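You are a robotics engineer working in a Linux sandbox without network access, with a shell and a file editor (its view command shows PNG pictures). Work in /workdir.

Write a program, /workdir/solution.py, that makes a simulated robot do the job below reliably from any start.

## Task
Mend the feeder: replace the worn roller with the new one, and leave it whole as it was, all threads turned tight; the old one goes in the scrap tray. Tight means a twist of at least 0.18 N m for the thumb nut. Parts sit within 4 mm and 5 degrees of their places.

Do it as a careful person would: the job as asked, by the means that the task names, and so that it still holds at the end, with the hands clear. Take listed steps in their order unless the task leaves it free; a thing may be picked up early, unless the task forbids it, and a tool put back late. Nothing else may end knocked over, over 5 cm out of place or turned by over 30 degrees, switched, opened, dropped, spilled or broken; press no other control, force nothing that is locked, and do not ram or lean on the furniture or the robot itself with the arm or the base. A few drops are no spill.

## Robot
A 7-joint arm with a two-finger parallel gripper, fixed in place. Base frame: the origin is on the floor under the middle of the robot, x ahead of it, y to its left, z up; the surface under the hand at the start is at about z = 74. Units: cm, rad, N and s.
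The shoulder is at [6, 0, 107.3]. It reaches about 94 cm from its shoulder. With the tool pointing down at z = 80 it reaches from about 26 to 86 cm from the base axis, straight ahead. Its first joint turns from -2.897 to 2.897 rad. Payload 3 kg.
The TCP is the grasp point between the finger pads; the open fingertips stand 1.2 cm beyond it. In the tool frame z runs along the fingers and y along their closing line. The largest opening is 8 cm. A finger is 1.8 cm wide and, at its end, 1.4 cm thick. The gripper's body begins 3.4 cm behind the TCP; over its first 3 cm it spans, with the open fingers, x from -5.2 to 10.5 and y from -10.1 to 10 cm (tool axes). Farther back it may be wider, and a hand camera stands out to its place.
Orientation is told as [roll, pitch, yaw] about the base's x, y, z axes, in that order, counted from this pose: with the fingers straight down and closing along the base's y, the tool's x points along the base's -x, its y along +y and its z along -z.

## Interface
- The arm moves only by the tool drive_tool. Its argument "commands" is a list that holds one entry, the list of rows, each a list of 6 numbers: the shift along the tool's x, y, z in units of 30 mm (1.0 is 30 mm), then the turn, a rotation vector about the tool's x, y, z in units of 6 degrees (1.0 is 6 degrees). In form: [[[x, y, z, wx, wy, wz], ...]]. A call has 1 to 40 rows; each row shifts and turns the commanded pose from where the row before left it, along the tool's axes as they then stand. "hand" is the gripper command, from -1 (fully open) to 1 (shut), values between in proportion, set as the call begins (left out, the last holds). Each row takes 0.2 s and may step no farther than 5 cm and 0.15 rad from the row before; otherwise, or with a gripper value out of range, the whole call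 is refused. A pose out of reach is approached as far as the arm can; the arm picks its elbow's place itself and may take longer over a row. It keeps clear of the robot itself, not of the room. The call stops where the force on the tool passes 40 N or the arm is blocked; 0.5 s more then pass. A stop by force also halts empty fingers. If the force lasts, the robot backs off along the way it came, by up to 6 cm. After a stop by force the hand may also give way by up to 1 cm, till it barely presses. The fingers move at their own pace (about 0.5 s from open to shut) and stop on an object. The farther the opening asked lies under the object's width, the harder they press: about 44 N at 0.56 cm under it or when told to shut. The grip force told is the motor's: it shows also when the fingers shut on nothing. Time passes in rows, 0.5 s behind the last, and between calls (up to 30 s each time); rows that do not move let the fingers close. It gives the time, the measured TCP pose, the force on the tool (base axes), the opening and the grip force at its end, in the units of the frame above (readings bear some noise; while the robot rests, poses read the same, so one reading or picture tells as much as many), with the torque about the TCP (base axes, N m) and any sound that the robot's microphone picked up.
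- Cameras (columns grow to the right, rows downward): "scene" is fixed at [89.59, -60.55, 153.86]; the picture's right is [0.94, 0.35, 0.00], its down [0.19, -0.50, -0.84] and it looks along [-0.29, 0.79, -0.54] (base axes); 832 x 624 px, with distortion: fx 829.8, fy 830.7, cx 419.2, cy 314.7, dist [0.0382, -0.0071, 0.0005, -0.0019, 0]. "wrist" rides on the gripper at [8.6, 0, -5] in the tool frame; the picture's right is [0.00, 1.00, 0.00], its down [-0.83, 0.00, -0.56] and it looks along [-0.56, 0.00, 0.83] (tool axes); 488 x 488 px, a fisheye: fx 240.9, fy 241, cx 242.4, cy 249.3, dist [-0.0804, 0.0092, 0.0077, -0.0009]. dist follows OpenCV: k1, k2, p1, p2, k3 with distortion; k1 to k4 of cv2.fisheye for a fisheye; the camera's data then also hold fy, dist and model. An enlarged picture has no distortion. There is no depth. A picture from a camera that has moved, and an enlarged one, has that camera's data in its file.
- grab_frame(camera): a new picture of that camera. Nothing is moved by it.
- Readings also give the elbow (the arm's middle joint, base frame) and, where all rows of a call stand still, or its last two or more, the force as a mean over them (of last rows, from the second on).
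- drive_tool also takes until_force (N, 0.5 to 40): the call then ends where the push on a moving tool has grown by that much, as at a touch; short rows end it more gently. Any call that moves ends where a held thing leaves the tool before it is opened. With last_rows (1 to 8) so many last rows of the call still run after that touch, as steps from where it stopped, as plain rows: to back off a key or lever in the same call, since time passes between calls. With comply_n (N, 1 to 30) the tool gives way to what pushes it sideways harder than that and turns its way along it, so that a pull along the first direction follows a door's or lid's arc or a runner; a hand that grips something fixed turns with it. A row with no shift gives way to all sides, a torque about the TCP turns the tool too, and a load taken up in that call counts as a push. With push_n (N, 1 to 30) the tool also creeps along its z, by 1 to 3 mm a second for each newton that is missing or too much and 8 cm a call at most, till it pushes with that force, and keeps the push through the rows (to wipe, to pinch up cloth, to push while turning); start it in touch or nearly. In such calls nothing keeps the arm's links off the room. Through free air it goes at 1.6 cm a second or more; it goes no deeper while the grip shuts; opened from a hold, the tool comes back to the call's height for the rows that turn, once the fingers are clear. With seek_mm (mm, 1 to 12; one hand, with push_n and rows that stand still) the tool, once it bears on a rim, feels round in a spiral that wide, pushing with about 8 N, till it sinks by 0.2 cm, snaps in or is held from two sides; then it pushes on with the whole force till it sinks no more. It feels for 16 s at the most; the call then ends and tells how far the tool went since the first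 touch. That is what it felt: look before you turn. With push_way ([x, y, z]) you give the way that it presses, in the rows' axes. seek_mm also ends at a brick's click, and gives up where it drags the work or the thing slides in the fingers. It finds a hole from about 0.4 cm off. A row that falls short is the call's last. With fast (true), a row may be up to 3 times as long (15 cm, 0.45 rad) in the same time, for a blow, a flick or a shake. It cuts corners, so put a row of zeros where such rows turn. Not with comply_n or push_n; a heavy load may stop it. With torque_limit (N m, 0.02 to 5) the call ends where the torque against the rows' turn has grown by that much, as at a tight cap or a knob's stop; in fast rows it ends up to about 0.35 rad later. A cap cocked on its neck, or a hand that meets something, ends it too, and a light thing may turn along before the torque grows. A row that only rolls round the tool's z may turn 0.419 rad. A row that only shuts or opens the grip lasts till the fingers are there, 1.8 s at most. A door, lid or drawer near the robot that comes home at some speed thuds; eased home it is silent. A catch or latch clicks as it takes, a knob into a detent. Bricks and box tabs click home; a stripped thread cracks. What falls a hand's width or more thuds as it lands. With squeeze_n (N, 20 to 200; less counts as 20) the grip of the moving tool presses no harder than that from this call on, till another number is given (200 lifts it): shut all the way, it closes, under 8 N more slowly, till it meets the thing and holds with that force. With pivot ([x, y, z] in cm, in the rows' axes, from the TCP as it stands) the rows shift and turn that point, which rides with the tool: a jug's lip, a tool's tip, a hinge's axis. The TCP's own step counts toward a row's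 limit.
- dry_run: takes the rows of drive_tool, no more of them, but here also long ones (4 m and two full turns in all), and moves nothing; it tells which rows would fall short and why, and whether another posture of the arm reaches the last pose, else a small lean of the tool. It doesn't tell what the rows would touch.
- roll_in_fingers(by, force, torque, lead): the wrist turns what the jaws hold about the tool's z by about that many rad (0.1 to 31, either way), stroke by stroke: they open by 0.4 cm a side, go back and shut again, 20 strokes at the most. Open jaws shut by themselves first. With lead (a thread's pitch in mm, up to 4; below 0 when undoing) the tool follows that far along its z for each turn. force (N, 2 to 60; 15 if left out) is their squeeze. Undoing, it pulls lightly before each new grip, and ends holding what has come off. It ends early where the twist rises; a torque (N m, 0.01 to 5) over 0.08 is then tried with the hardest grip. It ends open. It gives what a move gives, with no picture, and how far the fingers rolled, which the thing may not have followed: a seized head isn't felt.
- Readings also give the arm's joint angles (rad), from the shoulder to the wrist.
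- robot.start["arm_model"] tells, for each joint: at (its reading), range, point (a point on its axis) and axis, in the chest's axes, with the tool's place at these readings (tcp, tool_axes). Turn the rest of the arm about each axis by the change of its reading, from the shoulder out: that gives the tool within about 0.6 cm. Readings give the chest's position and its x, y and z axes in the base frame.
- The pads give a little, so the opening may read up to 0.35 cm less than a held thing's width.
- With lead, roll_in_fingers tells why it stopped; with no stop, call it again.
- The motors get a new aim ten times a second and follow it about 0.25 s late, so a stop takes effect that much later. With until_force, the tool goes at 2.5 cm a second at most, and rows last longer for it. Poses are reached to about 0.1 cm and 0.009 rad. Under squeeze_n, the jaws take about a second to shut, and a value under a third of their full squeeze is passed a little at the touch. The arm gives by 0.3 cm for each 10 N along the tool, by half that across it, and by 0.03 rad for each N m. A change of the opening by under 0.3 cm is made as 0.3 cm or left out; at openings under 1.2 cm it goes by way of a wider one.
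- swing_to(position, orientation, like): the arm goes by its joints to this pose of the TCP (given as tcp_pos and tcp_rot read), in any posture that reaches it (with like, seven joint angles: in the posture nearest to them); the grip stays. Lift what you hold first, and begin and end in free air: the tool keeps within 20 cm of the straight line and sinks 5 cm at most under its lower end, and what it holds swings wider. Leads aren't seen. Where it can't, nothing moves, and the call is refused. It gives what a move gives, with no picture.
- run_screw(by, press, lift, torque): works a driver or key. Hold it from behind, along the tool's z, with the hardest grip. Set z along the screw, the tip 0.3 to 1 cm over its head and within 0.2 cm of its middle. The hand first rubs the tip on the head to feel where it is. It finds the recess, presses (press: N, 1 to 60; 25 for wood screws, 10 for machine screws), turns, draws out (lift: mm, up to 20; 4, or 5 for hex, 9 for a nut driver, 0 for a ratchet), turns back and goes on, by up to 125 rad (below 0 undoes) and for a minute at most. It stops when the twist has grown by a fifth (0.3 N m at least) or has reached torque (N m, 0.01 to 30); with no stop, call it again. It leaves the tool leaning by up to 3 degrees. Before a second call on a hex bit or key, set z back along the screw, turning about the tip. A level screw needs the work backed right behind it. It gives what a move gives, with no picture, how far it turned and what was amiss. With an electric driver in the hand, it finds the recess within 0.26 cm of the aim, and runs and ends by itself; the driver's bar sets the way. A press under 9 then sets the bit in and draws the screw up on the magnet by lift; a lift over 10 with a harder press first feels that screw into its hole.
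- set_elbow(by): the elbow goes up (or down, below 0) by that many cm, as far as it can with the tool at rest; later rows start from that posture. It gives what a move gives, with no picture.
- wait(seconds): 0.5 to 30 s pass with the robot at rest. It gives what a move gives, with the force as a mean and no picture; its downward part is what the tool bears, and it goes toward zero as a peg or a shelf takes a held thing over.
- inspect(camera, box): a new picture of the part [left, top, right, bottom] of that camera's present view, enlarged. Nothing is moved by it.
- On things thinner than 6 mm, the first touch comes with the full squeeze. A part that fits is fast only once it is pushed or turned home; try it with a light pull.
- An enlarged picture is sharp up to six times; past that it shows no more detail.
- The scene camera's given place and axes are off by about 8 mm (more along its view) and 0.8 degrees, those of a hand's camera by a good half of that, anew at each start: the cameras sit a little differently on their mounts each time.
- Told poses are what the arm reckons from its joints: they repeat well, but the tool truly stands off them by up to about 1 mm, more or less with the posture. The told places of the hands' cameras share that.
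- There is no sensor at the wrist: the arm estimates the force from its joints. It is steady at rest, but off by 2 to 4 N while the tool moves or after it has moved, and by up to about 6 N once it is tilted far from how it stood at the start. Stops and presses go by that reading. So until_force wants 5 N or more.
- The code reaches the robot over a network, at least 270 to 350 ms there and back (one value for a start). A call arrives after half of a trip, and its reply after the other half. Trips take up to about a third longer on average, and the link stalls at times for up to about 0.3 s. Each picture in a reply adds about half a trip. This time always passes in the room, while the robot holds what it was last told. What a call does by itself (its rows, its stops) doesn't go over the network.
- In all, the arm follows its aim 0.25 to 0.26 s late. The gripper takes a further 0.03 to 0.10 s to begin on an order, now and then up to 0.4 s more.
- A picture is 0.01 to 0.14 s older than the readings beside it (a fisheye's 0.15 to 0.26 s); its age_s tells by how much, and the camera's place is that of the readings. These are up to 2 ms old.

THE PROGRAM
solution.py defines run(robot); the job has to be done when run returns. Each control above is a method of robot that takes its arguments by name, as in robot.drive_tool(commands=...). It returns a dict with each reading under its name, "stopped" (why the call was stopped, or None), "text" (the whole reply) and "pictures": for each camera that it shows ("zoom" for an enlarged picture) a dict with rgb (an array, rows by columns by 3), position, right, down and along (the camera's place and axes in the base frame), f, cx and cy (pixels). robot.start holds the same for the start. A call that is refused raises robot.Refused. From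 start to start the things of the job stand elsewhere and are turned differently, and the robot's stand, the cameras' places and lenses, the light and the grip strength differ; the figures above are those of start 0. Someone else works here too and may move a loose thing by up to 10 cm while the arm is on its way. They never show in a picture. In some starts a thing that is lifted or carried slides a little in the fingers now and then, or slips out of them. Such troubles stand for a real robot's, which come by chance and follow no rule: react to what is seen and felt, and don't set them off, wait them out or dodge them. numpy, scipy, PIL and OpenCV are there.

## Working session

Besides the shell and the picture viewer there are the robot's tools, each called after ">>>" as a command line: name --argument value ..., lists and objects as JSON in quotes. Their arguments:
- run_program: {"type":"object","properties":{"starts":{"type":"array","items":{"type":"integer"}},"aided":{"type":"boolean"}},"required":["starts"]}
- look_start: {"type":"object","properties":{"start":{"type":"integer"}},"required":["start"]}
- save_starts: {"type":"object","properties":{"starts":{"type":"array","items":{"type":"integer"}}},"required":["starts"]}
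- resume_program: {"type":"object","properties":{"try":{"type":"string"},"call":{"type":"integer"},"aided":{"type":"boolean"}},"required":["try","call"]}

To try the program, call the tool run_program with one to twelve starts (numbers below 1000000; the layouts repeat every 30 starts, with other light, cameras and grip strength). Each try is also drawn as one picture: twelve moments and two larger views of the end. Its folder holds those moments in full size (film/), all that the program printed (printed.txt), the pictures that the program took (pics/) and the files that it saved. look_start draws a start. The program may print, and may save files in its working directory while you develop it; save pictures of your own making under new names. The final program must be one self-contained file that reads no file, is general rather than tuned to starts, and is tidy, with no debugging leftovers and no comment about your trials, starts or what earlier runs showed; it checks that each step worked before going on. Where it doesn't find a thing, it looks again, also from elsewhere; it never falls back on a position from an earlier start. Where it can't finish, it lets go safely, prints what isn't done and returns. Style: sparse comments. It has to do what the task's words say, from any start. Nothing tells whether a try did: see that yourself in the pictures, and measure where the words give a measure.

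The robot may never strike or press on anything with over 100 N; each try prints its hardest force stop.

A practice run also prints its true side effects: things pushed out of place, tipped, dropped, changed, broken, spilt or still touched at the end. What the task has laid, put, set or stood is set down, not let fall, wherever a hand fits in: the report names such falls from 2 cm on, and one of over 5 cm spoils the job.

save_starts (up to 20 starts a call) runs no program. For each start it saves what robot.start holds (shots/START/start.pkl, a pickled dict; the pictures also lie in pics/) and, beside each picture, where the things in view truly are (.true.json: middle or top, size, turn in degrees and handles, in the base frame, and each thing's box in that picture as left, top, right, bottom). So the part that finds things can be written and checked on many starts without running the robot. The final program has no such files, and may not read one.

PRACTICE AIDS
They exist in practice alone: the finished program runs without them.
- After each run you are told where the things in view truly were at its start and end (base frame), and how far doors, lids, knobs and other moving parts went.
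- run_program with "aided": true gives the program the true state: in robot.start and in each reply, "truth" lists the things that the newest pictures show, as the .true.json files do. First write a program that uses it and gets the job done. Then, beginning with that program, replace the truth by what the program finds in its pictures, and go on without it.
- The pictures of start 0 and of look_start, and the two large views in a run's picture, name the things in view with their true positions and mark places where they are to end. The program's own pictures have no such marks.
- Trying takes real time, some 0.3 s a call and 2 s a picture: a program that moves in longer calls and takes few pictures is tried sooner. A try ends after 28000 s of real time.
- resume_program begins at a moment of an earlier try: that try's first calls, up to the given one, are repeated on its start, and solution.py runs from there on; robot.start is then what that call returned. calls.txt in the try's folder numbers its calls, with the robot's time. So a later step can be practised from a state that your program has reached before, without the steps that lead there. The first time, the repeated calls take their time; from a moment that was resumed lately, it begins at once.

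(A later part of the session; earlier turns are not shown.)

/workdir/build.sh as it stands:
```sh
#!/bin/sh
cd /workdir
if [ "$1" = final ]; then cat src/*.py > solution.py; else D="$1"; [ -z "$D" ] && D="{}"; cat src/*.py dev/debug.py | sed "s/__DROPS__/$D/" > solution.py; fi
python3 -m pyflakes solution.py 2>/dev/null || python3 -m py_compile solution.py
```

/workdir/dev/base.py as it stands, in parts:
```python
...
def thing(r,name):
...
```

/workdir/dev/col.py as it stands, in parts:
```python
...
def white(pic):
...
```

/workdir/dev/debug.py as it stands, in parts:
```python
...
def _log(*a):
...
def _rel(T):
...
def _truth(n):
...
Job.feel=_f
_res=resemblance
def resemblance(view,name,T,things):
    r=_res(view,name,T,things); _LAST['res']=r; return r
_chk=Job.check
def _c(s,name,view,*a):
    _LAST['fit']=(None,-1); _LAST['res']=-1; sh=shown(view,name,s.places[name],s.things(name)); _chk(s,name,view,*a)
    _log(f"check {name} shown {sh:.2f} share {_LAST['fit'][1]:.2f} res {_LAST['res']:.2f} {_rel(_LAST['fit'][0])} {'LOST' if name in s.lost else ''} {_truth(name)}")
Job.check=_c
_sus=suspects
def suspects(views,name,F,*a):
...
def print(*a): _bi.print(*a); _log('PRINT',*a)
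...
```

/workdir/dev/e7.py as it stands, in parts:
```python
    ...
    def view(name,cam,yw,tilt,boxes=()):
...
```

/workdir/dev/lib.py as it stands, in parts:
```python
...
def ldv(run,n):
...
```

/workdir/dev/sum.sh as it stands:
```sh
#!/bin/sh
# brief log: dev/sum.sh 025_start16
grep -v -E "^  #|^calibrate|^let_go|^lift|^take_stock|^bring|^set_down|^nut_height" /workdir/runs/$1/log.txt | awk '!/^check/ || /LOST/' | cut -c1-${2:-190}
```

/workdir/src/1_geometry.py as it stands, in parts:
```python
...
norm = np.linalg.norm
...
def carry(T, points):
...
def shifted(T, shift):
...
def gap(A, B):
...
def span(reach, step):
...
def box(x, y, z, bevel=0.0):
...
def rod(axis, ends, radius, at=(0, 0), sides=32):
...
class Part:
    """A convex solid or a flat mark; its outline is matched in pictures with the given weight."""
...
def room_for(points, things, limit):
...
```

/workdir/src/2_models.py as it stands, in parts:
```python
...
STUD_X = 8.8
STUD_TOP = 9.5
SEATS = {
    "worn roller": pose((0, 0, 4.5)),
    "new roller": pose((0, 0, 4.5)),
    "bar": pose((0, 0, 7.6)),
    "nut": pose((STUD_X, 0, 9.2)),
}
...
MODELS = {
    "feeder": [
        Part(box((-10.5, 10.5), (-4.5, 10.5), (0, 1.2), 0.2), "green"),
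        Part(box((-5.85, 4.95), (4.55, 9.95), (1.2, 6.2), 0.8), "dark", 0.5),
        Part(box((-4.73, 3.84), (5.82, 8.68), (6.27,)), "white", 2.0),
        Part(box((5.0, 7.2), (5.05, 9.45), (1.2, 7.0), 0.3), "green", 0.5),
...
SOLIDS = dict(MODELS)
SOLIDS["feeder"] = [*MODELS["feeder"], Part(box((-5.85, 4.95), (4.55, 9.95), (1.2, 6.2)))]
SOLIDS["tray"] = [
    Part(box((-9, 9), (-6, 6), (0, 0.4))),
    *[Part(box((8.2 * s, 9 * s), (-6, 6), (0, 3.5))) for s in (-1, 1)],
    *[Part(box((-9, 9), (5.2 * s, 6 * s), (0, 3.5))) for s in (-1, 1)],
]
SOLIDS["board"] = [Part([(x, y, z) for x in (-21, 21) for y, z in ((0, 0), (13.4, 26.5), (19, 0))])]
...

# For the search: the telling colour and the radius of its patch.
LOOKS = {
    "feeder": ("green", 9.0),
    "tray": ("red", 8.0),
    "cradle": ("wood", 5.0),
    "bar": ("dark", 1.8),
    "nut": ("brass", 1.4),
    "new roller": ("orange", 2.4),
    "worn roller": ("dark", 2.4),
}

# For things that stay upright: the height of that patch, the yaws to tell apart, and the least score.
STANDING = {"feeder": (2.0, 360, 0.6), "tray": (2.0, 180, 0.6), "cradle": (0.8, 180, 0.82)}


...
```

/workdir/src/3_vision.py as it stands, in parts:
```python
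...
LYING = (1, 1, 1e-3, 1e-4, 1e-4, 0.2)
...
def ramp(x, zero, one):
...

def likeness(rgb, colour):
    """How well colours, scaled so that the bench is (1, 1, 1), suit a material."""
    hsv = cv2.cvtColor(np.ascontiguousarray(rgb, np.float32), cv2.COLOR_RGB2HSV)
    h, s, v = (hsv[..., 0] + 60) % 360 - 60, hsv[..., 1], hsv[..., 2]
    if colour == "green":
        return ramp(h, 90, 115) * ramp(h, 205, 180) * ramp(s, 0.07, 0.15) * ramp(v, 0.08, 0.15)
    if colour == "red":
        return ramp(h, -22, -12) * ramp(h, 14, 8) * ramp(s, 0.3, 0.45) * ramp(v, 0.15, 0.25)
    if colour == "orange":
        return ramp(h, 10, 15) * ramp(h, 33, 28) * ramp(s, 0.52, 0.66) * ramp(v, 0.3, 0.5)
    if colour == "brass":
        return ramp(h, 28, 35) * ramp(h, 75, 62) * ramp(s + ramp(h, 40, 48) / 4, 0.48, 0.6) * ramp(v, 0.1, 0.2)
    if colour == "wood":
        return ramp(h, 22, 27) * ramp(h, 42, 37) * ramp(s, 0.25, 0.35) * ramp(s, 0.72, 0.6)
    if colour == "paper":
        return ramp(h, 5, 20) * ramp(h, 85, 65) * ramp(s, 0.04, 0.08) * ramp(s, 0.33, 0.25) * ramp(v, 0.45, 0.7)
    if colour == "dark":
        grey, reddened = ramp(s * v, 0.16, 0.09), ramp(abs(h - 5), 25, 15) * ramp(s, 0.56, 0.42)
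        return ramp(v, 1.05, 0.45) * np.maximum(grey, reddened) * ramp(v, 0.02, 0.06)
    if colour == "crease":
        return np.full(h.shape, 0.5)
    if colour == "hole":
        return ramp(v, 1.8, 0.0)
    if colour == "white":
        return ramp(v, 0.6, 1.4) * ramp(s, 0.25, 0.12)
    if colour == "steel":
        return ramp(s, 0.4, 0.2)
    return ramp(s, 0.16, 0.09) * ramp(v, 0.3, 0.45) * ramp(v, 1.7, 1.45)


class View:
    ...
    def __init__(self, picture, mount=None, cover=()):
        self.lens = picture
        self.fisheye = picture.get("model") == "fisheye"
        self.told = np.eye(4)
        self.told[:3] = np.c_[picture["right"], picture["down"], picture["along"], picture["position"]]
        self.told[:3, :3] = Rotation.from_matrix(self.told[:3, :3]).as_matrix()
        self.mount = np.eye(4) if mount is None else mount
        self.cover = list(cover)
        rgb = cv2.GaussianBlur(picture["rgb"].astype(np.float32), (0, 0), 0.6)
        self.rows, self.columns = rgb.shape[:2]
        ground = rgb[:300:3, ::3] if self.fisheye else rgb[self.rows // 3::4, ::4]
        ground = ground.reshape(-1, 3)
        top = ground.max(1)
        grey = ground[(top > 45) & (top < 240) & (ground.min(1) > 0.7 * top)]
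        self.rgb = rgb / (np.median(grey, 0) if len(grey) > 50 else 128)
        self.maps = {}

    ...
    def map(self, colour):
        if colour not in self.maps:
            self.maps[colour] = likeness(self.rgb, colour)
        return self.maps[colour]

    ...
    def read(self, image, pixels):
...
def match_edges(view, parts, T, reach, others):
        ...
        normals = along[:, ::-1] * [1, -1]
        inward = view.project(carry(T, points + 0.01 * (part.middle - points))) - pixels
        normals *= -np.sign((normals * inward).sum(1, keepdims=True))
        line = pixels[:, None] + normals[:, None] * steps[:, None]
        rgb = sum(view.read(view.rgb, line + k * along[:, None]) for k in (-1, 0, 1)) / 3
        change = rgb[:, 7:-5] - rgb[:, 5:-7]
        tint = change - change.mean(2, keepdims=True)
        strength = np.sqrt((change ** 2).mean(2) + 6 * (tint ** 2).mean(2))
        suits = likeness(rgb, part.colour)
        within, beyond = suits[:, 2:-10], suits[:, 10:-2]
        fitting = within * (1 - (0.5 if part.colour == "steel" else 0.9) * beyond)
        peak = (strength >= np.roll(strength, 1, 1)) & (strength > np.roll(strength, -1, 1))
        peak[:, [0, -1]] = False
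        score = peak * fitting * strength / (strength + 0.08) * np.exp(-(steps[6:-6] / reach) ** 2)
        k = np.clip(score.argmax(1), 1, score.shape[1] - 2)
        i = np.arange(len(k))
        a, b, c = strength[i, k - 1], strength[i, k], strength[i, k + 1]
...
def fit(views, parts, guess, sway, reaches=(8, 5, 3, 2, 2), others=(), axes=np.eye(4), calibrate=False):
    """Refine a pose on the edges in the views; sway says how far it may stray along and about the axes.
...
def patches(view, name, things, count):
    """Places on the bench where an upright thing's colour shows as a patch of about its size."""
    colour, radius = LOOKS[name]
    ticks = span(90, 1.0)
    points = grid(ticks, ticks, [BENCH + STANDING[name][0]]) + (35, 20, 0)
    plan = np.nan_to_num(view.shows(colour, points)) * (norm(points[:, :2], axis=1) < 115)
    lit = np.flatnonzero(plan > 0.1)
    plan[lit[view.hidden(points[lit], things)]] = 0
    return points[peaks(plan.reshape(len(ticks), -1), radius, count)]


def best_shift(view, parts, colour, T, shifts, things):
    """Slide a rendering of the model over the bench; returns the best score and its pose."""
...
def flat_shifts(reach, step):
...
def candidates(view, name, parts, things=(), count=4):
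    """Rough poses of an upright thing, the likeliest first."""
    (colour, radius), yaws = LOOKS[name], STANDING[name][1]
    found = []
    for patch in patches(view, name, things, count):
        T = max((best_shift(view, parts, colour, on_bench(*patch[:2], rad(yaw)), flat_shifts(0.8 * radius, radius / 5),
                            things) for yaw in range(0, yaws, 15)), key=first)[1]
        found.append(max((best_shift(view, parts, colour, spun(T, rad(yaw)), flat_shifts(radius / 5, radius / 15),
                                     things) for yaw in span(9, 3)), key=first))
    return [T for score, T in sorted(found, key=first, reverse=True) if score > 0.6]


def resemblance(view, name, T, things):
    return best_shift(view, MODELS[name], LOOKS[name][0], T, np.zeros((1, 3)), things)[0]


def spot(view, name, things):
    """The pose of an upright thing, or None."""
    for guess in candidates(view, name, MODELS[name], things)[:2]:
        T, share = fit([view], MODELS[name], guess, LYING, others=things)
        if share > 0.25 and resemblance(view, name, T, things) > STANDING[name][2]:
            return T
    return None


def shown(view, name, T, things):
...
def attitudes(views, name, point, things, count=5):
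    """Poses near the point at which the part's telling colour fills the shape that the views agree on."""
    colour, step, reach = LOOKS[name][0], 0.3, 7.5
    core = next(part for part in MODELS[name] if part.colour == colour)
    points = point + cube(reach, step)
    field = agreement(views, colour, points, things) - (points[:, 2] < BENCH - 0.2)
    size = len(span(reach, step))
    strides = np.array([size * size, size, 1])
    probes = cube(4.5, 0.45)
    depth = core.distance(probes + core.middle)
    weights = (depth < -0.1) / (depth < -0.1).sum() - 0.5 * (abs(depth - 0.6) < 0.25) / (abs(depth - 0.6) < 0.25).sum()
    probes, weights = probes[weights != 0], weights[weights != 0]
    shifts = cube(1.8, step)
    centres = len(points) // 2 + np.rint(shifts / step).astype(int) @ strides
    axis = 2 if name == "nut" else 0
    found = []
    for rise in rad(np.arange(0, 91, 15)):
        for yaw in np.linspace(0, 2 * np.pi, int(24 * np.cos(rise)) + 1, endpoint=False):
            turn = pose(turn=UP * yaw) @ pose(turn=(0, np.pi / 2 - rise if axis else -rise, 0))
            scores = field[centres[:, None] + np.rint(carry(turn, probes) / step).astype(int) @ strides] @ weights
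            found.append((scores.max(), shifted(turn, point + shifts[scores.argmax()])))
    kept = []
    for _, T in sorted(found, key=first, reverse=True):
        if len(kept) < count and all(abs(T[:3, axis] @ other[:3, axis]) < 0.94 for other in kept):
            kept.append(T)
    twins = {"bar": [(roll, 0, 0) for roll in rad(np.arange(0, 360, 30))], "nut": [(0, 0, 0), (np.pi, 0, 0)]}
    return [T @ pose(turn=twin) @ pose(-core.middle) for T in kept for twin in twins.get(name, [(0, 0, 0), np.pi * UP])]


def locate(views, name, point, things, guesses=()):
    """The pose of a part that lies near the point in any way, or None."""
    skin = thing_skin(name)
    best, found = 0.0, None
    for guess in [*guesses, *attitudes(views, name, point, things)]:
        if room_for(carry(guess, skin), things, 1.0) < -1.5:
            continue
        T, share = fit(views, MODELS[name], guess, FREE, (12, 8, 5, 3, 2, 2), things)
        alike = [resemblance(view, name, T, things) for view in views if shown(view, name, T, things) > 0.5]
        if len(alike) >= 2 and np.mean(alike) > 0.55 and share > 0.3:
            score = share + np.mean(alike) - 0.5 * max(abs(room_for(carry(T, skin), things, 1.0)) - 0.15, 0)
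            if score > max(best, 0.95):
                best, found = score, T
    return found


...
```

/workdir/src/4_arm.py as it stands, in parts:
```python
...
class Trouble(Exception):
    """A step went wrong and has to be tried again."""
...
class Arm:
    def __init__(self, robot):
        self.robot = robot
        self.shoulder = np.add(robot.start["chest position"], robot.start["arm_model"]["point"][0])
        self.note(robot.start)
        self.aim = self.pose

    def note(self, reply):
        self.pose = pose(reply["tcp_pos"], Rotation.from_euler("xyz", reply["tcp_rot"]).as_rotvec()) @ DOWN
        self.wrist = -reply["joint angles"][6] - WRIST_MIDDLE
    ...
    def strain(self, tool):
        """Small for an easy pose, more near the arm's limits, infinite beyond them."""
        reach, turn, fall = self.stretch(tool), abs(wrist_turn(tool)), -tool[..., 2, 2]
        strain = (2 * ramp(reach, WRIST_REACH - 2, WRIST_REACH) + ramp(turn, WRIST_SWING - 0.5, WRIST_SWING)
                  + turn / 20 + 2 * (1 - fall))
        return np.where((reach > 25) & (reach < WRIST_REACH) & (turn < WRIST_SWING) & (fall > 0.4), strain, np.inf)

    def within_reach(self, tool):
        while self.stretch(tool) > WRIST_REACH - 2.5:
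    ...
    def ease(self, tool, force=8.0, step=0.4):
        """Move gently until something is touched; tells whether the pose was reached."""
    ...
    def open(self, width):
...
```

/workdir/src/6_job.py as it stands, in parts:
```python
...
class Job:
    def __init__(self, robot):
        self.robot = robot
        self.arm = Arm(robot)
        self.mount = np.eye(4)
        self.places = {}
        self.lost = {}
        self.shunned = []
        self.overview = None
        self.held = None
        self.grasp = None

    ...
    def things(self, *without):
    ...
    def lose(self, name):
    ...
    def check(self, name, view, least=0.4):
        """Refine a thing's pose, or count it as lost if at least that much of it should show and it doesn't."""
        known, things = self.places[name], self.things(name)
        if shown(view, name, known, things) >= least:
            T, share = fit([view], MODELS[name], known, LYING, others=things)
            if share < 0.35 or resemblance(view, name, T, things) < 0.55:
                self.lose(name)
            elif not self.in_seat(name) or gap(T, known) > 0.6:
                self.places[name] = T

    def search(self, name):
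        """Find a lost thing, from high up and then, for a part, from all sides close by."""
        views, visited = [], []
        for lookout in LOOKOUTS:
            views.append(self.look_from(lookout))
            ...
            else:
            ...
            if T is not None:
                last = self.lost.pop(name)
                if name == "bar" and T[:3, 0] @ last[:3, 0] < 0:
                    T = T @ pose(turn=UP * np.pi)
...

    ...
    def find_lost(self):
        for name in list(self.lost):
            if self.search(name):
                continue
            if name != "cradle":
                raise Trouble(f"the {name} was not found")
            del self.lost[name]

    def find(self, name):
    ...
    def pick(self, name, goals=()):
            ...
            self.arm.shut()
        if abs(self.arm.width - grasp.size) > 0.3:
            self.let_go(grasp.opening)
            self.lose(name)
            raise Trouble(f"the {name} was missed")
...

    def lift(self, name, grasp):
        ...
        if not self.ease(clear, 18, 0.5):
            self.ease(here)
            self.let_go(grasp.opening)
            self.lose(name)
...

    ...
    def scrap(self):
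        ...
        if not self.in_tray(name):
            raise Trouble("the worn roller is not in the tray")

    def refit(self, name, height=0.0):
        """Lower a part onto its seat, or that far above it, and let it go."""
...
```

```bash
cd /workdir && cat > dev/sub.py <<'E'
def sub(p,a,b):
    p='/workdir/src/'+p if not p.startswith('/') else p
    s=open(p).read(); assert s.count(a)==1,(p,a,s.count(a)); open(p,'w').write(s.replace(a,b))
E
python3 - <<'E'
exec(open('/workdir/dev/sub.py').read())
sub('2_models.py','''SOLIDS["feeder"] = [*MODELS["feeder"], Part(box((-5.85, 4.95), (4.55, 9.95), (1.2, 6.2)))]
''','''SOLIDS["feeder"] = [
    *MODELS["feeder"],
    Part(box((-5.85, 4.95), (4.55, 9.95), (1.2, 6.2))),
    *[Part(rod(2, (6.9, STUD_TOP), 0.8, (STUD_X * s, 0), 12)) for s in (-1, 1)],
]
''')
sub('2_models.py','''# For the search: the telling colour and the radius of its patch.
LOOKS = {
    "feeder": ("green", 9.0),
    "tray": ("red", 8.0),
    "cradle": ("wood", 5.0),
    "bar": ("dark", 1.8),
    "nut": ("brass", 1.4),
    "new roller": ("orange", 2.4),
    "worn roller": ("dark", 2.4),
}

# For things that stay upright: the height of that patch, the yaws to tell apart, and the least score.
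STANDING = {"feeder": (2.0, 360, 0.6), "tray": (2.0, 180, 0.6), "cradle": (0.8, 180, 0.82)}
''','''# The telling colour, the radius of its patch, and the least evidence that counts as seeing the thing.
Look = namedtuple("Look", "colour radius least")
LOOKS = {
    "feeder": Look("green", 9.0, 1.0),
    "tray": Look("red", 8.0, 1.1),
    "cradle": Look("wood", 5.0, 1.2),
    "bar": Look("dark", 1.8, 0.9),
    "nut": Look("brass", 1.4, 0.95),
    "new roller": Look("orange", 2.4, 1.0),
    "worn roller": Look("dark", 2.4, 0.72),
}

# For things that stay upright: the height of that patch and the yaws to tell apart.
STANDING = {"feeder": (2.0, 360), "tray": (2.0, 180), "cradle": (0.8, 180)}
''')
sub('3_vision.py','''def likeness(rgb, colour):
    """How well colours, scaled so that the bench is (1, 1, 1), suit a material."""''','''def likeness(rgb, colour, white):
    """How well colours suit a material; they are scaled so that the bench is (1, 1, 1), and clip at white."""''')
sub('3_vision.py','''        return ramp(h, 28, 35) * ramp(h, 75, 62) * ramp(s + ramp(h, 40, 48) / 4, 0.48, 0.6) * ramp(v, 0.1, 0.2)
''','''        hue = ramp(h, 28, 35) * ramp(h, 75, 62) * ramp(s + ramp(h, 40, 48) / 4, 0.48, 0.6) * ramp(v, 0.1, 0.2)
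        level = rgb / white
        glare = ramp(level[..., :2].min(-1), 0.86, 0.93) * (0.4 + 0.6 * ramp(level[..., 1] - level[..., 2], 0.05, 0.15))
        return np.maximum(hue, glare)
''')
sub('3_vision.py','''        self.rgb = rgb / (np.median(grey, 0) if len(grey) > 50 else 128)
''','''        self.white = 255 / (np.median(grey, 0) if len(grey) > 50 else np.full(3, 128, np.float32))
        self.rgb = rgb * self.white / 255
''')
sub('3_vision.py','likeness(self.rgb, colour)','likeness(self.rgb, colour, self.white)')
sub('3_vision.py','likeness(rgb, part.colour)','likeness(rgb, part.colour, view.white)')
sub('3_vision.py','''    colour, radius = LOOKS[name]
    ticks = span(90, 1.0)''','''    colour, radius, _ = LOOKS[name]
    ticks = span(90, 1.0)''')
sub('3_vision.py','(colour, radius), yaws = LOOKS[name], STANDING[name][1]','(colour, radius, _), yaws = LOOKS[name], STANDING[name][1]')
sub('3_vision.py','''    colour, radius = LOOKS[name]
    ticks = [span(50''','''    colour, radius, _ = LOOKS[name]
    ticks = [span(50''')
sub('3_vision.py','MODELS[name], LOOKS[name][0], T','MODELS[name], LOOKS[name].colour, T')
sub('3_vision.py','colour, step, reach = LOOKS[name][0], 0.3, 7.5','colour, step, reach = LOOKS[name].colour, 0.3, 7.5')
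sub('3_vision.py','''def spot(view, name, things):
    """The pose of an upright thing, or None."""
    for guess in candidates(view, name, MODELS[name], things)[:2]:
        T, share = fit([view], MODELS[name], guess, LYING, others=things)
        if share > 0.25 and resemblance(view, name, T, things) > STANDING[name][2]:
            return T
    return None
''','''def confirm(view, name, guess, things):
    """The refined pose of a thing that lies about as guessed, or None."""
    T, share = fit([view], MODELS[name], guess, LYING, others=things)
    return T if share > 0.2 and share + resemblance(view, name, T, things) > LOOKS[name].least else None


def spot(view, name, things):
    """The pose of an upright thing, or None."""
    found = (confirm(view, name, guess, things) for guess in candidates(view, name, MODELS[name], things)[:2])
    return next((T for T in found if T is not None), None)
''')
sub('3_vision.py','''    best, found = 0.0, None
    for guess in [*guesses''','''    best, found = LOOKS[name].least, None
    for guess in [*guesses''')
sub('3_vision.py','''        if len(alike) >= 2 and np.mean(alike) > 0.55 and share > 0.3:
            score = share + np.mean(alike) - 0.5 * max(abs(room_for(carry(T, skin), things, 1.0)) - 0.15, 0)
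            if score > max(best, 0.95):''','''        if len(alike) >= 2 and share > 0.25:
            score = share + np.mean(alike) - 0.5 * max(abs(room_for(carry(T, skin), things, 1.0)) - 0.15, 0)
            if score > best:''')
sub('6_job.py','''            T, share = fit([view], MODELS[name], known, LYING, others=things)
            if share < 0.35 or resemblance(view, name, T, things) < 0.55:
                self.lose(name)''','''            T = confirm(view, name, known, things)
            if T is None:
                self.lose(name)''')
E
cat > dev/recheck.py <<'E'
# re-evaluate all checks offline, with decoys
exec(open('/workdir/dev/lib.py').read())
import collections, multiprocessing as mp
def one(d):
    out=[]; n=None; rng=np.random.default_rng(1)
    for l in open(d+'/log.txt'):
        m=re.match(r'  #(\d+) pic',l)
        if m: n=int(m[1])
        m=re.match(r'check (.*) shown (\S+) share (\S+) res (\S+) \[([^\]]*)\]',l)
        if m and float(m[3])>0.1:
            name=m[1]; v=ldv(os.path.basename(d),n)
            if name not in v.places: continue
            T=v.places[name].copy(); T[:3,3]=carry(v.places['feeder'],np.array(m[5].split(),float)); th=v.things(name)
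            T,sh=fit([v],MODELS[name],T,LYING,others=th); out.append((name,1,sh,resemblance(v,name,T,th),d[-11:],n))
            a=rng.uniform(0,6.28); G=shifted(T,rng.uniform(2.5,9)*np.array([np.cos(a),np.sin(a),0]))
            if shown(v,name,G,th)>0.4:
                G,sh=fit([v],MODELS[name],G,LYING,others=th)
                if gap(G,T)>1: out.append((name,0,sh,resemblance(v,name,G,th),d[-11:],n))
    return out
with mp.Pool(6) as p: R=sum(p.map(one,sorted(glob.glob(f'/workdir/runs/{sys.argv[1]}'))),[])
for name in MODELS:
    for k in (1,0):
        r=[x for x in R if x[0]==name and x[1]==k]
        if not r: continue
        r.sort(key=lambda x:(x[2]+x[3])*(1 if k else -1)*(1 if k or x[2]>0.2 else 0))
        print(name,'true' if k else 'decoy',len(r),[f'{x[2]:.2f}+{x[3]:.2f} {x[4][4:]} {x[5]}' for x in r[:4]])
E
nproc; time OMP_NUM_THREADS=1 python3 dev/recheck.py '026*'
```

```text
2
bar true 83 ['0.52+0.43 start22 85', '0.56+0.44 start22 119', '0.58+0.46 start22 149', '0.58+0.76 start10 120']
bar decoy 83 ['0.70+0.69 start23 221', '0.65+0.70 start26 114', '0.61+0.72 start22 83', '0.59+0.71 start10 84']
nut true 244 ['0.71+0.64 start24 46', '0.65+0.70 start26 229', '0.46+0.94 _start3 59', '0.64+0.77 start29 267']
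nut decoy 230 ['0.27+0.43 start27 191', '0.23+0.46 start29 203', '0.21+0.30 start21 273', '0.00+0.14 start10 39']
new roller true 81 ['0.76+0.78 start10 120', '0.76+0.78 start10 136', '0.77+0.81 start10 86', '0.81+0.79 start10 66']
new roller decoy 81 ['0.45+0.58 start14 144', '0.55+0.47 start10 174', '0.50+0.51 _start9 139', '0.42+0.44 start10 136']
worn roller true 64 ['0.33+0.44 start22 119', '0.36+0.45 start22 149', '0.45+0.41 start21 106', '0.44+0.43 start10 120']
worn roller decoy 63 ['0.25+0.39 start24 224', '0.33+0.31 start21 178', '0.32+0.30 _start9 180', '0.26+0.33 start21 220']
tray true 81 ['0.69+0.90 start22 203', '0.70+0.89 start22 420', '0.71+0.89 start22 357', '0.71+0.90 start22 303']
tray decoy 78 ['0.46+0.84 start23 221', '0.43+0.80 start14 67', '0.36+0.88 start28 157', '0.41+0.82 _start3 163']
cradle true 81 ['0.49+0.96 start29 89', '0.50+0.96 start29 69', '0.51+0.96 start24 72', '0.51+0.96 start29 147']
cradle decoy 81 ['0.54+0.82 start22 357', '0.50+0.82 start14 168', '0.48+0.81 start28 73', '0.49+0.78 start26 233']
real	0m35.960s
user	1m10.310s
sys	0m0.547s
```

```bash
cd /workdir && python3 - <<'E'
exec(open('/workdir/dev/sub.py').read())
sub('3_vision.py','''    T, share = fit([view], MODELS[name], guess, LYING, others=things)
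    return T if share > 0.2 and share + resemblance(view, name, T, things) > LOOKS[name].least else None
''','''    rival = best_shift(view, MODELS[name], LOOKS[name].colour, guess, flat_shifts(6, 0.4), things)[1]
    fits = [fit([view], MODELS[name], T, LYING, others=things) for T in (guess, rival)]
    score, T = max((((share > 0.2) * (share + resemblance(view, name, T, things)), T) for T, share in fits), key=first)
    return T if score > LOOKS[name].least and gap(T, guess) < 2 else None
''')
sub('2_models.py','"red", 8.0, 1.1','"red", 8.0, 1.2')
sub('2_models.py','"orange", 2.4, 1.0','"orange", 2.4, 1.1')
sub('2_models.py','"dark", 2.4, 0.72','"dark", 2.4, 0.7')
sub('6_job.py','''            if self.search(name):
                continue
            if name != "cradle":
                raise Trouble(f"the {name} was not found")
            del self.lost[name]
''','''            if not self.search(name) and name in self.needed:
                raise Trouble(f"the {name} was not found")
            del self.lost[name]
''')
sub('6_job.py','''                last = self.lost.pop(name)
                if name == "bar" and T[:3, 0] @ last[:3, 0] < 0:''','''                if name == "bar" and T[:3, 0] @ self.lost[name][:3, 0] < 0:''')
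sub('6_job.py','''        self.shunned = []
''','''        self.needed = {"tray", *SEATS}
        self.shunned = []
''')
sub('6_job.py','''            raise Trouble("the worn roller is not in the tray")
''','''            raise Trouble("the worn roller is not in the tray")
        self.needed -= {name, "tray"}
''')
sub('4_arm.py','''        self.aim = self.pose

    def note''','''        self.aim = self.pose
        self.blocked = []

    def note''')
sub('4_arm.py','''        """Small for an easy pose, more near the arm's limits, infinite beyond them."""''','''        """Small for an easy pose, more near the arm's limits or where it was blocked, infinite beyond the limits."""''')
sub('4_arm.py','''                  + turn / 20 + 2 * (1 - fall))
''','''                  + turn / 20 + 2 * (1 - fall))
        for T in self.blocked:
            strain = strain + 6 * ramp(norm((tool - T) * (5, 5, 5, 1), axis=(-2, -1)), 3, 1)
''')
sub('6_job.py','''        if abs(self.arm.width - grasp.size) > 0.3:
            self.let_go''','''        if abs(self.arm.width - grasp.size) > 0.3:
            self.arm.blocked.append(tool)
            self.let_go''')
sub('6_job.py','''            self.ease(here)
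''','''            self.arm.blocked.append(here)
            self.ease(here)
''')
s=open('/workdir/dev/debug.py').read()
a=s.index("_res=resemblance"); b=s.index("_sus=suspects")
s=s[:a]+'''_res=resemblance
def resemblance(view,name,T,things):
    r=_res(view,name,T,things); _LAST.setdefault('res',[]).append(round(float(r),2)); return r
_chk=Job.check
def _c(s,name,view,*a):
    _LAST['all']=[]; _LAST['res']=[]; K=s.places[name]; sh=shown(view,name,K,s.things(name)); _chk(s,name,view,*a)
    _log(f"check {name} shown {sh:.2f} share {(_LAST['all']+[-1])[0]:.2f} res {(_LAST['res']+[-1])[0]:.2f} {_rel(s.places.get(name,K))} rival {_LAST['all'][1:]}{_LAST['res'][1:]} {'LOST' if name in s.lost else ''} {_truth(name)}")
Job.check=_c
'''+s[b:]
open('/workdir/dev/debug.py','w').write(s)
E
python3 - <<'E'
s=open('/workdir/dev/recheck.py').read()
s=s.replace("T,sh=fit([v],MODELS[name],T,LYING,others=th); out.append((name,1,sh,resemblance(v,name,T,th),d[-11:],n))","out.append((name,1,confirm(v,name,T,th) is None,d[-11:],n))")
s=s.replace("G,sh=fit([v],MODELS[name],G,LYING,others=th)\n                if gap(G,T)>1: out.append((name,0,sh,resemblance(v,name,G,th),d[-11:],n))","G=confirm(v,name,G,th); out.append((name,0,G is not None and gap(G,T)>1,d[-11:],n))")
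s=s[:s.index("        r.sort")]+"        print(name,'true' if k else 'decoy',len(r),[x[3:] for x in r if x[2]])\n"
open('/workdir/dev/recheck2.py','w').write(s.replace('Pool(6)','Pool(2)'))
E
time OMP_NUM_THREADS=1 python3 dev/recheck2.py '026*'; ./build.sh "{'nut':1,'bar':1,'new roller':1,'worn roller':1,'mean':25}"
```

```text
bar true 83 []
bar decoy 83 [('026_start21', 106)]
nut true 244 []
nut decoy 230 []
new roller true 81 []
new roller decoy 81 []
worn roller true 64 []
worn roller decoy 63 []
tray true 81 []
tray decoy 81 []
cradle true 81 []
cradle decoy 81 []
real	1m20.315s
user	2m28.432s
sys	0m7.696s
```

>>> run_program --starts '[22,23,1,2,4,5]' --aided true

```text
start 22: the program ran to its end; ended at 1356 s after 456 calls; force stops 0; side effects: wf worn was dropped, not set down; picture: runs/027_start22/film.png
truly, at the start (base frame, cm): new roller middle [55.0, 45.2, 76.0], turned -97.0 degrees; pressure bar middle [71.5, 35.0, 82.5], turned -90.0 degrees; thumb nut middle [71.5, 26.2, 83.2], turned -90.0 degrees; worn roller middle [71.5, 34.5, 78.5], turned -90.0 degrees; scrap tray top [85.2, 8.6, 74.4], turned -81.0 degrees
truly, at the end (base frame, cm): new roller middle [51.5, 45.9, 76.0], turned -101.0 degrees; pressure bar middle [56.2, 33.5, 75.6], turned -96.0 degrees; thumb nut middle [60.6, 20.0, 74.9], turned 66.0 degrees; worn roller middle [58.1, 11.0, 76.0], turned 91.0 degrees; scrap tray top [85.4, 8.3, 74.4], turned -81.0 degrees; leaflet middle [94.9, 42.6, 87.3], turned -92.0 degrees; roller cradle middle [67.9, 56.6, 75.8], turned -62.0 degrees
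Trying to take the thumb nut off: the nut slipped out of the fingers.
Trying to take the pressure bar off: the bar slipped out of the fingers.
Trying to lay the worn roller in the scrap tray: the worn roller slipped out of the fingers.
Trying to lay the worn roller in the scrap tray: the worn roller was not found.
Trying to lay the worn roller in the scrap tray: the worn roller was not found.
Trying to lay the worn roller in the scrap tray: the worn roller was not found.
Trying to lay the worn roller in the scrap tray: the worn roller was not found.
Trying to lay the worn roller in the scrap tray: the worn roller was not found.
Not done: lay the worn roller in the scrap tray; fit the new roller; put the pressure bar back; screw the thumb nut on tight.

start 23: the program ran to its end; ended at 849 s after 306 calls; force stops 0; side effects: none; picture: runs/027_start23/film.png
truly, at the start (base frame, cm): new roller middle [73.8, 24.3, 76.0], turned -15.0 degrees; pressure bar middle [71.5, 10.0, 82.5], turned -90.0 degrees; thumb nut middle [71.5, 1.2, 83.2], turned -90.0 degrees; worn roller middle [71.5, 9.5, 78.5], turned -90.0 degrees; scrap tray top [67.2, -17.5, 74.4], turned -74.0 degrees
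truly, at the end (base frame, cm): new roller middle [71.5, 9.6, 78.5], turned -90.0 degrees; pressure bar middle [71.5, 10.1, 82.5], turned -90.0 degrees; thumb nut middle [56.1, -1.4, 74.9], turned -24.0 degrees; worn roller middle [67.6, -15.7, 76.4], turned -75.0 degrees; scrap tray top [67.2, -17.5, 74.4], turned -74.0 degrees; leaflet middle [96.5, 14.3, 87.3], turned -88.0 degrees; roller cradle middle [65.6, 36.8, 75.8], turned -92.0 degrees
Trying to take the thumb nut off: the nut slipped out of the fingers.
Trying to take the pressure bar off: the bar slipped out of the fingers.
Trying to lay the worn roller in the scrap tray: the worn roller slipped out of the fingers.
Trying to fit the new roller: the new roller slipped out of the fingers.
Trying to screw the thumb nut on tight: the hand cannot get at the nut.
Trying to screw the thumb nut on tight: the hand cannot get at the nut.
Trying to screw the thumb nut on tight: the hand cannot get at the nut.
Trying to screw the thumb nut on tight: the hand cannot get at the nut.
Trying to screw the thumb nut on tight: the hand cannot get at the nut.
Trying to screw the thumb nut on tight: the hand cannot get at the nut.
Not done: screw the thumb nut on tight.

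start 1: the program ran to its end; ended at 947 s after 316 calls; force stops 0; side effects: none; picture: runs/027_start1/film.png
truly, at the start (base frame, cm): new roller middle [46.0, 39.7, 76.0], turned -25.0 degrees; pressure bar middle [57.6, 57.6, 82.5], turned -45.0 degrees; thumb nut middle [63.9, 51.4, 83.2], turned -45.0 degrees; worn roller middle [58.0, 57.3, 78.5], turned -45.0 degrees; scrap tray top [73.9, 36.6, 74.4], turned -77.0 degrees; scrap tray middle [73.9, 36.6, 75.7], turned -77.0 degrees
truly, at the end (base frame, cm): new roller middle [58.1, 57.2, 78.5], turned -45.0 degrees; pressure bar middle [57.6, 57.6, 82.5], turned -45.0 degrees; thumb nut middle [63.9, 51.4, 83.2], turned -105.0 degrees; worn roller middle [74.2, 36.5, 76.4], turned -78.0 degrees; scrap tray top [73.8, 36.6, 74.4], turned -77.0 degrees; roller cradle middle [38.9, 65.8, 75.8], turned -28.0 degrees; leaflet middle [77.4, 73.8, 87.3], turned -42.0 degrees
Trying to take the thumb nut off: the nut slipped out of the fingers.
Trying to take the pressure bar off: the bar slipped out of the fingers.
Trying to lay the worn roller in the scrap tray: the worn roller slipped out of the fingers.
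Trying to fit the new roller: the new roller slipped out of the fingers.
The feeder is mended.

start 2: the program ran to its end; ended at 1761 s after 641 calls; force stops 0; side effects: none; picture: runs/027_start2/film.png
truly, at the start (base frame, cm): new roller middle [38.4, 47.4, 76.0], turned -26.0 degrees; pressure bar middle [57.6, 50.6, 82.5], turned -45.0 degrees; thumb nut middle [63.9, 44.3, 83.2], turned -45.0 degrees; worn roller middle [58.0, 50.2, 78.5], turned -45.0 degrees; scrap tray top [75.5, 38.1, 74.4], turned -29.0 degrees
truly, at the end (base frame, cm): new roller middle [38.4, 47.4, 76.0], turned -26.0 degrees; pressure bar middle [54.3, 41.1, 76.4], turned -11.0 degrees; thumb nut middle [63.3, 38.2, 75.6], turned -12.0 degrees; worn roller middle [58.0, 50.2, 78.5], turned -45.0 degrees; scrap tray top [75.5, 38.1, 74.4], turned -29.0 degrees; roller cradle middle [43.9, 70.4, 75.8], turned -54.0 degrees; leaflet middle [82.5, 60.3, 87.3], turned -43.0 degrees
Trying to take the thumb nut off: the nut slipped out of the fingers.
Trying to take the pressure bar off: the bar slipped out of the fingers.
Trying to take the pressure bar off: the bar was not found.
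Trying to take the pressure bar off: the bar was not found.
Trying to take the pressure bar off: the nut was not found.
Trying to lay the worn roller in the scrap tray: the nut was not found.
Trying to lay the worn roller in the scrap tray: the nut was not found.
Trying to lay the worn roller in the scrap tray: the hand cannot get at the worn roller.
Trying to lay the worn roller in the scrap tray: the nut was not found.
Trying to lay the worn roller in the scrap tray: the hand cannot get at the worn roller.
Trying to lay the worn roller in the scrap tray: the nut was not found.
Not done: lay the worn roller in the scrap tray; fit the new roller; put the pressure bar back; screw the thumb nut on tight.

start 4: the program ran to its end; ended at 1834 s after 644 calls; force stops 0; side effects: none; picture: runs/027_start4/film.png
truly, at the start (base frame, cm): new roller middle [45.8, 49.7, 76.0], turned -177.0 degrees; pressure bar middle [61.2, 54.1, 82.5], turned -45.0 degrees; thumb nut middle [67.4, 47.9, 83.2], turned -45.0 degrees; worn roller middle [61.5, 53.7, 78.5], turned -45.0 degrees; scrap tray top [75.1, 32.1, 74.4], turned -23.0 degrees
truly, at the end (base frame, cm): new roller middle [61.5, 53.7, 78.5], turned -45.0 degrees; pressure bar middle [57.6, 47.0, 75.6], turned -59.0 degrees; thumb nut middle [58.4, 38.5, 74.9], turned -59.0 degrees; worn roller middle [75.2, 32.0, 76.4], turned -24.0 degrees; scrap tray top [75.1, 32.1, 74.4], turned -23.0 degrees; leaflet middle [71.4, 74.8, 87.3], turned -50.0 degrees; roller cradle middle [48.1, 74.5, 75.8], turned -45.0 degrees
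Trying to take the pressure bar off: the bar slipped out of the fingers.
Trying to lay the worn roller in the scrap tray: the worn roller slipped out of the fingers.
Trying to lay the worn roller in the scrap tray: the worn roller was not found.
Trying to lay the worn roller in the scrap tray: the worn roller was not found.
Trying to lay the worn roller in the scrap tray: the worn roller was not found.
Trying to lay the worn roller in the scrap tray: the bar was not found.
Trying to put the pressure bar back: the hand cannot get at the bar.
Trying to put the pressure bar back: the hand cannot get at the bar.
Trying to put the pressure bar back: the hand cannot get at the bar.
Trying to put the pressure bar back: the hand cannot get at the bar.
Trying to put the pressure bar back: the hand cannot get at the bar.
Trying to put the pressure bar back: the hand cannot get at the bar.
Not done: put the pressure bar back; screw the thumb nut on tight.

start 5: the program ran to its end; ended at 1314 s after 486 calls; force stops 0; side effects: none; picture: runs/027_start5/film.png
truly, at the start (base frame, cm): new roller middle [48.3, 44.7, 76.0], turned -49.0 degrees; pressure bar middle [61.2, 54.1, 82.5], turned -45.0 degrees; thumb nut middle [67.4, 47.9, 83.2], turned -45.0 degrees; worn roller middle [61.5, 53.7, 78.5], turned -45.0 degrees; scrap tray top [76.8, 31.3, 74.4], turned -42.0 degrees
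truly, at the end (base frame, cm): new roller middle [61.5, 53.8, 78.5], turned -45.0 degrees; pressure bar middle [61.1, 54.0, 82.5], turned -45.0 degrees; thumb nut middle [67.4, 47.9, 83.2], turned 65.0 degrees; worn roller middle [77.0, 31.2, 76.4], turned -41.0 degrees; scrap tray top [76.8, 31.3, 74.4], turned -42.0 degrees; leaflet middle [79.8, 65.7, 87.3], turned -45.0 degrees; roller cradle middle [43.5, 70.8, 75.8], turned -30.0 degrees
Trying to take the thumb nut off: the nut slipped out of the fingers.
Trying to lay the worn roller in the scrap tray: the worn roller slipped out of the fingers.
Trying to fit the new roller: the new roller slipped out of the fingers.
Trying to put the pressure bar back: the bar slipped out of the fingers.
Trying to put the pressure bar back: the hand cannot get at the bar.
Trying to put the pressure bar back: the bar was not found.
Trying to screw the thumb nut on tight: the nut slipped out of the fingers.
The feeder is mended.
```

```bash
cd /workdir; f(){ dev/sum.sh $1 ${3:-175} | grep -v -E "^feel|^park|^lose|^pick|^take_off|^scrap|^refit|^unscrew" | sed -n "$2"; }; echo == 22; f 027_start22 '/INJECT drop worn/,+14p'; echo == 23; f 027_start23 '/INJECT drop nut/,+6p' ; f 027_start23 '/^screw_on/,+5p' | head -6; echo == 2; f 027_start2 '/INJECT drop nut/,+32p'
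```

```text
== 22
INJECT drop worn roller
PRINT Trying to lay the worn roller in the scrap tray: the worn roller slipped out of the fingers.
suspects worn roller [[ 7.  15.3  8.2] [16.8 17.4  8.9] [17.5 13.2 13.8]] 2.0s TRUE [ 24.11 -13.5    2.  ] yaw 181 tilt 38 z [73.2, 78.8]
locate worn roller 4 views None 0 best 0.38 of 7 8.1s TRUE [ 24.11 -13.5    2.  ] yaw 181 tilt 38 z [73.2, 78.8]
locate worn roller 4 views None 0 best 0.13 of 11 9.9s TRUE [ 24.11 -13.5    2.  ] yaw 181 tilt 38 z [73.2, 78.8]
locate worn roller 4 views None 0 best 0.15 of 11 11.3s TRUE [ 24.11 -13.5    2.  ] yaw 181 tilt 38 z [73.2, 78.8]
suspects worn roller [[ 7.  15.3  8.2] [17.5 13.2 13.8] [16.8 16.7  9.6]] 4.0s TRUE [ 24.11 -13.5    2.  ] yaw 181 tilt 38 z [73.2, 78.8]
suspects worn roller [[ 7.  15.3  8.2] [16.8 23.   2.6] [25.9  6.2  2.6]] 6.3s TRUE [ 24.11 -13.5    2.  ] yaw 181 tilt 38 z [73.2, 78.8]
locate worn roller 4 views None 0 best 0.21 of 8 7.3s TRUE [ 24.11 -13.5    2.  ] yaw 181 tilt 38 z [73.2, 78.8]
locate worn roller 4 views None 0 best 0.1 of 10 4.1s TRUE [ 24.11 -13.5    2.  ] yaw 181 tilt 38 z [73.2, 78.8]
suspects worn roller [[ 7.  15.3  8.2] [16.8 23.   2.6] [25.9  6.2  2.6]] 15.4s TRUE [ 24.11 -13.5    2.  ] yaw 181 tilt 38 z [73.2, 78.8]
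search worn roller False  TRUE [ 24.11 -13.5    2.  ] yaw 181 tilt 38 z [73.2, 78.8]
PRINT Trying to lay the worn roller in the scrap tray: the worn roller was not found.
suspects worn roller [[ 7.  15.3  8.2] [16.8 17.4  8.9] [17.5 13.2 13.8]] 4.1s TRUE [ 24.11 -13.5    2.  ] yaw 181 tilt 38 z [73.2, 78.8]
locate worn roller 4 views None 0 best 0.38 of 7 16.0s TRUE [ 24.11 -13.5    2.  ] yaw 181 tilt 38 z [73.2, 78.8]
== 23
INJECT drop nut
PRINT Trying to take the thumb nut off: the nut slipped out of the fingers.
suspects nut [[ 11.2 -15.5   1.2] [-17.5  18.1   7.5]] 0.2s TRUE [ 11.37 -15.5    0.9 ] yaw 66 tilt 180 z [74.0, 75.8]
locate nut 4 views [ 11.46 -15.38   0.88] x[-0.94 -0.35  0.  ] z[-0.01  0.02 -1.  ] 0 best 0.87 of 11 4.7s TRUE [ 11.37 -15.5    0.9 ] yaw 66 tilt 180 z [74.0, 75.8]
search nut True [ 11.46 -15.38   0.88] x[-0.94 -0.35  0.  ] z[-0.01  0.02 -1.  ] TRUE [ 11.37 -15.5    0.9 ] yaw 66 tilt 180 z [74.0, 75.8]
plan bar cost 0.0 at [0.   0.   2.15] z [ 0. -0. -1.] open 4.2 tool [ 0.   -0.    9.75] lean 0 w 0.65 1.0s
INJECT drop bar
screw_on
plan nut None 0.7s
PRINT Trying to screw the thumb nut on tight: the hand cannot get at the nut.
suspects nut [[ 11.2 -15.5   1.2] [-16.8  18.1   7.5]] 0.2s TRUE [ 11.37 -15.5    0.9 ] yaw 66 tilt 180 z [74.0, 75.8]
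locate nut 4 views [ 11.5  -15.37   0.88] x[ 0.47 -0.88 -0.03] z[-0.02  0.02 -1.  ] 0 best 0.87 of 11 4.9s TRUE [ 11.37 -15.5    0.9 ] yaw 66 tilt 180 z [74.0, 75.8]
search nut True [ 11.5  -15.37   0.88] x[ 0.47 -0.88 -0.03] z[-0.02  0.02 -1.  ] TRUE [ 11.37 -15.5    0.9 ] yaw 66 tilt 180 z [74.0, 75.8]
== 2
INJECT drop nut
PRINT Trying to take the thumb nut off: the nut slipped out of the fingers.
suspects nut [[11.9 -5.7  1.9] [-2.1 17.4  7.5]] 0.3s TRUE [11.59 -5.42  1.6 ] yaw 32 tilt 90 z [73.6, 77.6]
locate nut 4 views [11.57 -5.52  1.57] x[ 0.05  0.03 -1.  ] z[ 0.53 -0.85  0.  ] 0 best 0.79 of 11 4.5s TRUE [11.59 -5.42  1.6 ] yaw 32 tilt 90 z [73.6, 77.6]
search nut True [11.57 -5.52  1.57] x[ 0.05  0.03 -1.  ] z[ 0.53 -0.85  0.  ] TRUE [11.59 -5.42  1.6 ] yaw 32 tilt 90 z [73.6, 77.6]
plan bar cost 0.0 at [0.   0.   2.15] z [ 0. -0. -1.] open 4.2 tool [ 0.   -0.    9.75] lean 0 w 0.85 1.2s
INJECT drop bar
PRINT Trying to take the pressure bar off: the bar slipped out of the fingers.
check nut shown 1.00 share 0.44 res 0.42 [11.47 -5.61  1.57] x[ 0.05  0.03 -1.  ] z[ 0.5  -0.87  0.  ] rival [0.38][0.5] LOST TRUE [12.79 -4.64  1.6 ] yaw 33 tilt 90 z [73.5, 
suspects bar [[ 7.7 -2.2  4. ] [11.2 -1.5  1.9] [ 5.6 -5.7  2.6]] 1.2s TRUE [ 4.37 -8.94  2.4 ] yaw 34 tilt 146 z [72.5, 80.2]
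locate bar 4 views None 0 best 0.16 of 25 17.5s TRUE [ 4.37 -8.94  2.4 ] yaw 34 tilt 146 z [72.5, 80.2]
locate bar 4 views None 0 best 0.14 of 33 12.8s TRUE [ 4.37 -8.94  2.4 ] yaw 34 tilt 146 z [72.5, 80.2]
locate bar 4 views None 0 best 0.23 of 35 22.0s TRUE [ 4.37 -8.94  2.4 ] yaw 34 tilt 146 z [72.5, 80.2]
suspects bar [[ 7.7 -2.2  4. ] [ 0.7 -2.2  2.6] [16.1 -5.7  1.9]] 2.1s TRUE [ 4.37 -8.94  2.4 ] yaw 34 tilt 146 z [72.5, 80.2]
locate bar 4 views None 0 best 0.5 of 16 11.4s TRUE [ 4.37 -8.94  2.4 ] yaw 34 tilt 146 z [72.5, 80.2]
locate bar 4 views None 0 best 0.17 of 43 12.4s TRUE [ 4.37 -8.94  2.4 ] yaw 34 tilt 146 z [72.5, 80.2]
suspects bar [[ 7.7 -2.2  4. ] [ 1.4 -2.2  2.6] [ 2.1  2.   6.8]] 5.9s TRUE [ 4.37 -8.94  2.4 ] yaw 34 tilt 146 z [72.5, 80.2]
locate bar 4 views None 0 best 0.2 of 15 16.4s TRUE [ 4.37 -8.94  2.4 ] yaw 34 tilt 146 z [72.5, 80.2]
suspects bar [[ 7.  -2.2  3.3] [ 1.4 -2.2  2.6] [ 2.1  2.   6.8]] 6.0s TRUE [ 4.37 -8.94  2.4 ] yaw 34 tilt 146 z [72.5, 80.2]
search bar False  TRUE [ 4.37 -8.94  2.4 ] yaw 34 tilt 146 z [72.5, 80.2]
PRINT Trying to take the pressure bar off: the bar was not found.
suspects bar [[ 7.7 -2.2  4. ] [15.4 -5.7  3.3] [ 1.4  2.   6.8]] 2.3s TRUE [ 4.37 -8.94  2.4 ] yaw 34 tilt 146 z [72.5, 80.2]
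locate bar 4 views None 0 best 0.17 of 25 10.6s TRUE [ 4.37 -8.94  2.4 ] yaw 34 tilt 146 z [72.5, 80.2]
locate bar 4 views None 0 best 0.17 of 22 6.7s TRUE [ 4.37 -8.94  2.4 ] yaw 34 tilt 146 z [72.5, 80.2]
locate bar 4 views None 0 best 0.21 of 12 13.3s TRUE [ 4.37 -8.94  2.4 ] yaw 34 tilt 146 z [72.5, 80.2]
suspects bar [[ 7.7 -2.2  4. ] [ 1.4 -2.2  2.6] [16.1 -5.7  1.9]] 4.2s TRUE [ 4.37 -8.94  2.4 ] yaw 34 tilt 146 z [72.5, 80.2]
locate bar 4 views None 0 best 0.45 of 13 17.6s TRUE [ 4.37 -8.94  2.4 ] yaw 34 tilt 146 z [72.5, 80.2]
suspects bar [[ 7.7 -2.2  4. ] [ 1.4 -2.2  2.6] [ 2.1  2.   6.8]] 4.3s TRUE [ 4.37 -8.94  2.4 ] yaw 34 tilt 146 z [72.5, 80.2]
suspects bar [[ 7.7 -2.2  4. ] [ 1.4 -2.2  2.6] [ 2.8  2.7  5.4]] 11.2s TRUE [ 4.37 -8.94  2.4 ] yaw 34 tilt 146 z [72.5, 80.2]
locate bar 4 views None 0 best 0.22 of 11 13.2s TRUE [ 4.37 -8.94  2.4 ] yaw 34 tilt 146 z [72.5, 80.2]
search bar False  TRUE [ 4.37 -8.94  2.4 ] yaw 34 tilt 146 z [72.5, 80.2]
PRINT Trying to take the pressure bar off: the bar was not found.
suspects bar [[ 7.7 -2.2  4. ] [11.2 -1.5  1.9] [ 5.6 -5.7  2.6]] 2.6s TRUE [ 4.37 -8.94  2.4 ] yaw 34 tilt 146 z [72.5, 80.2]
```

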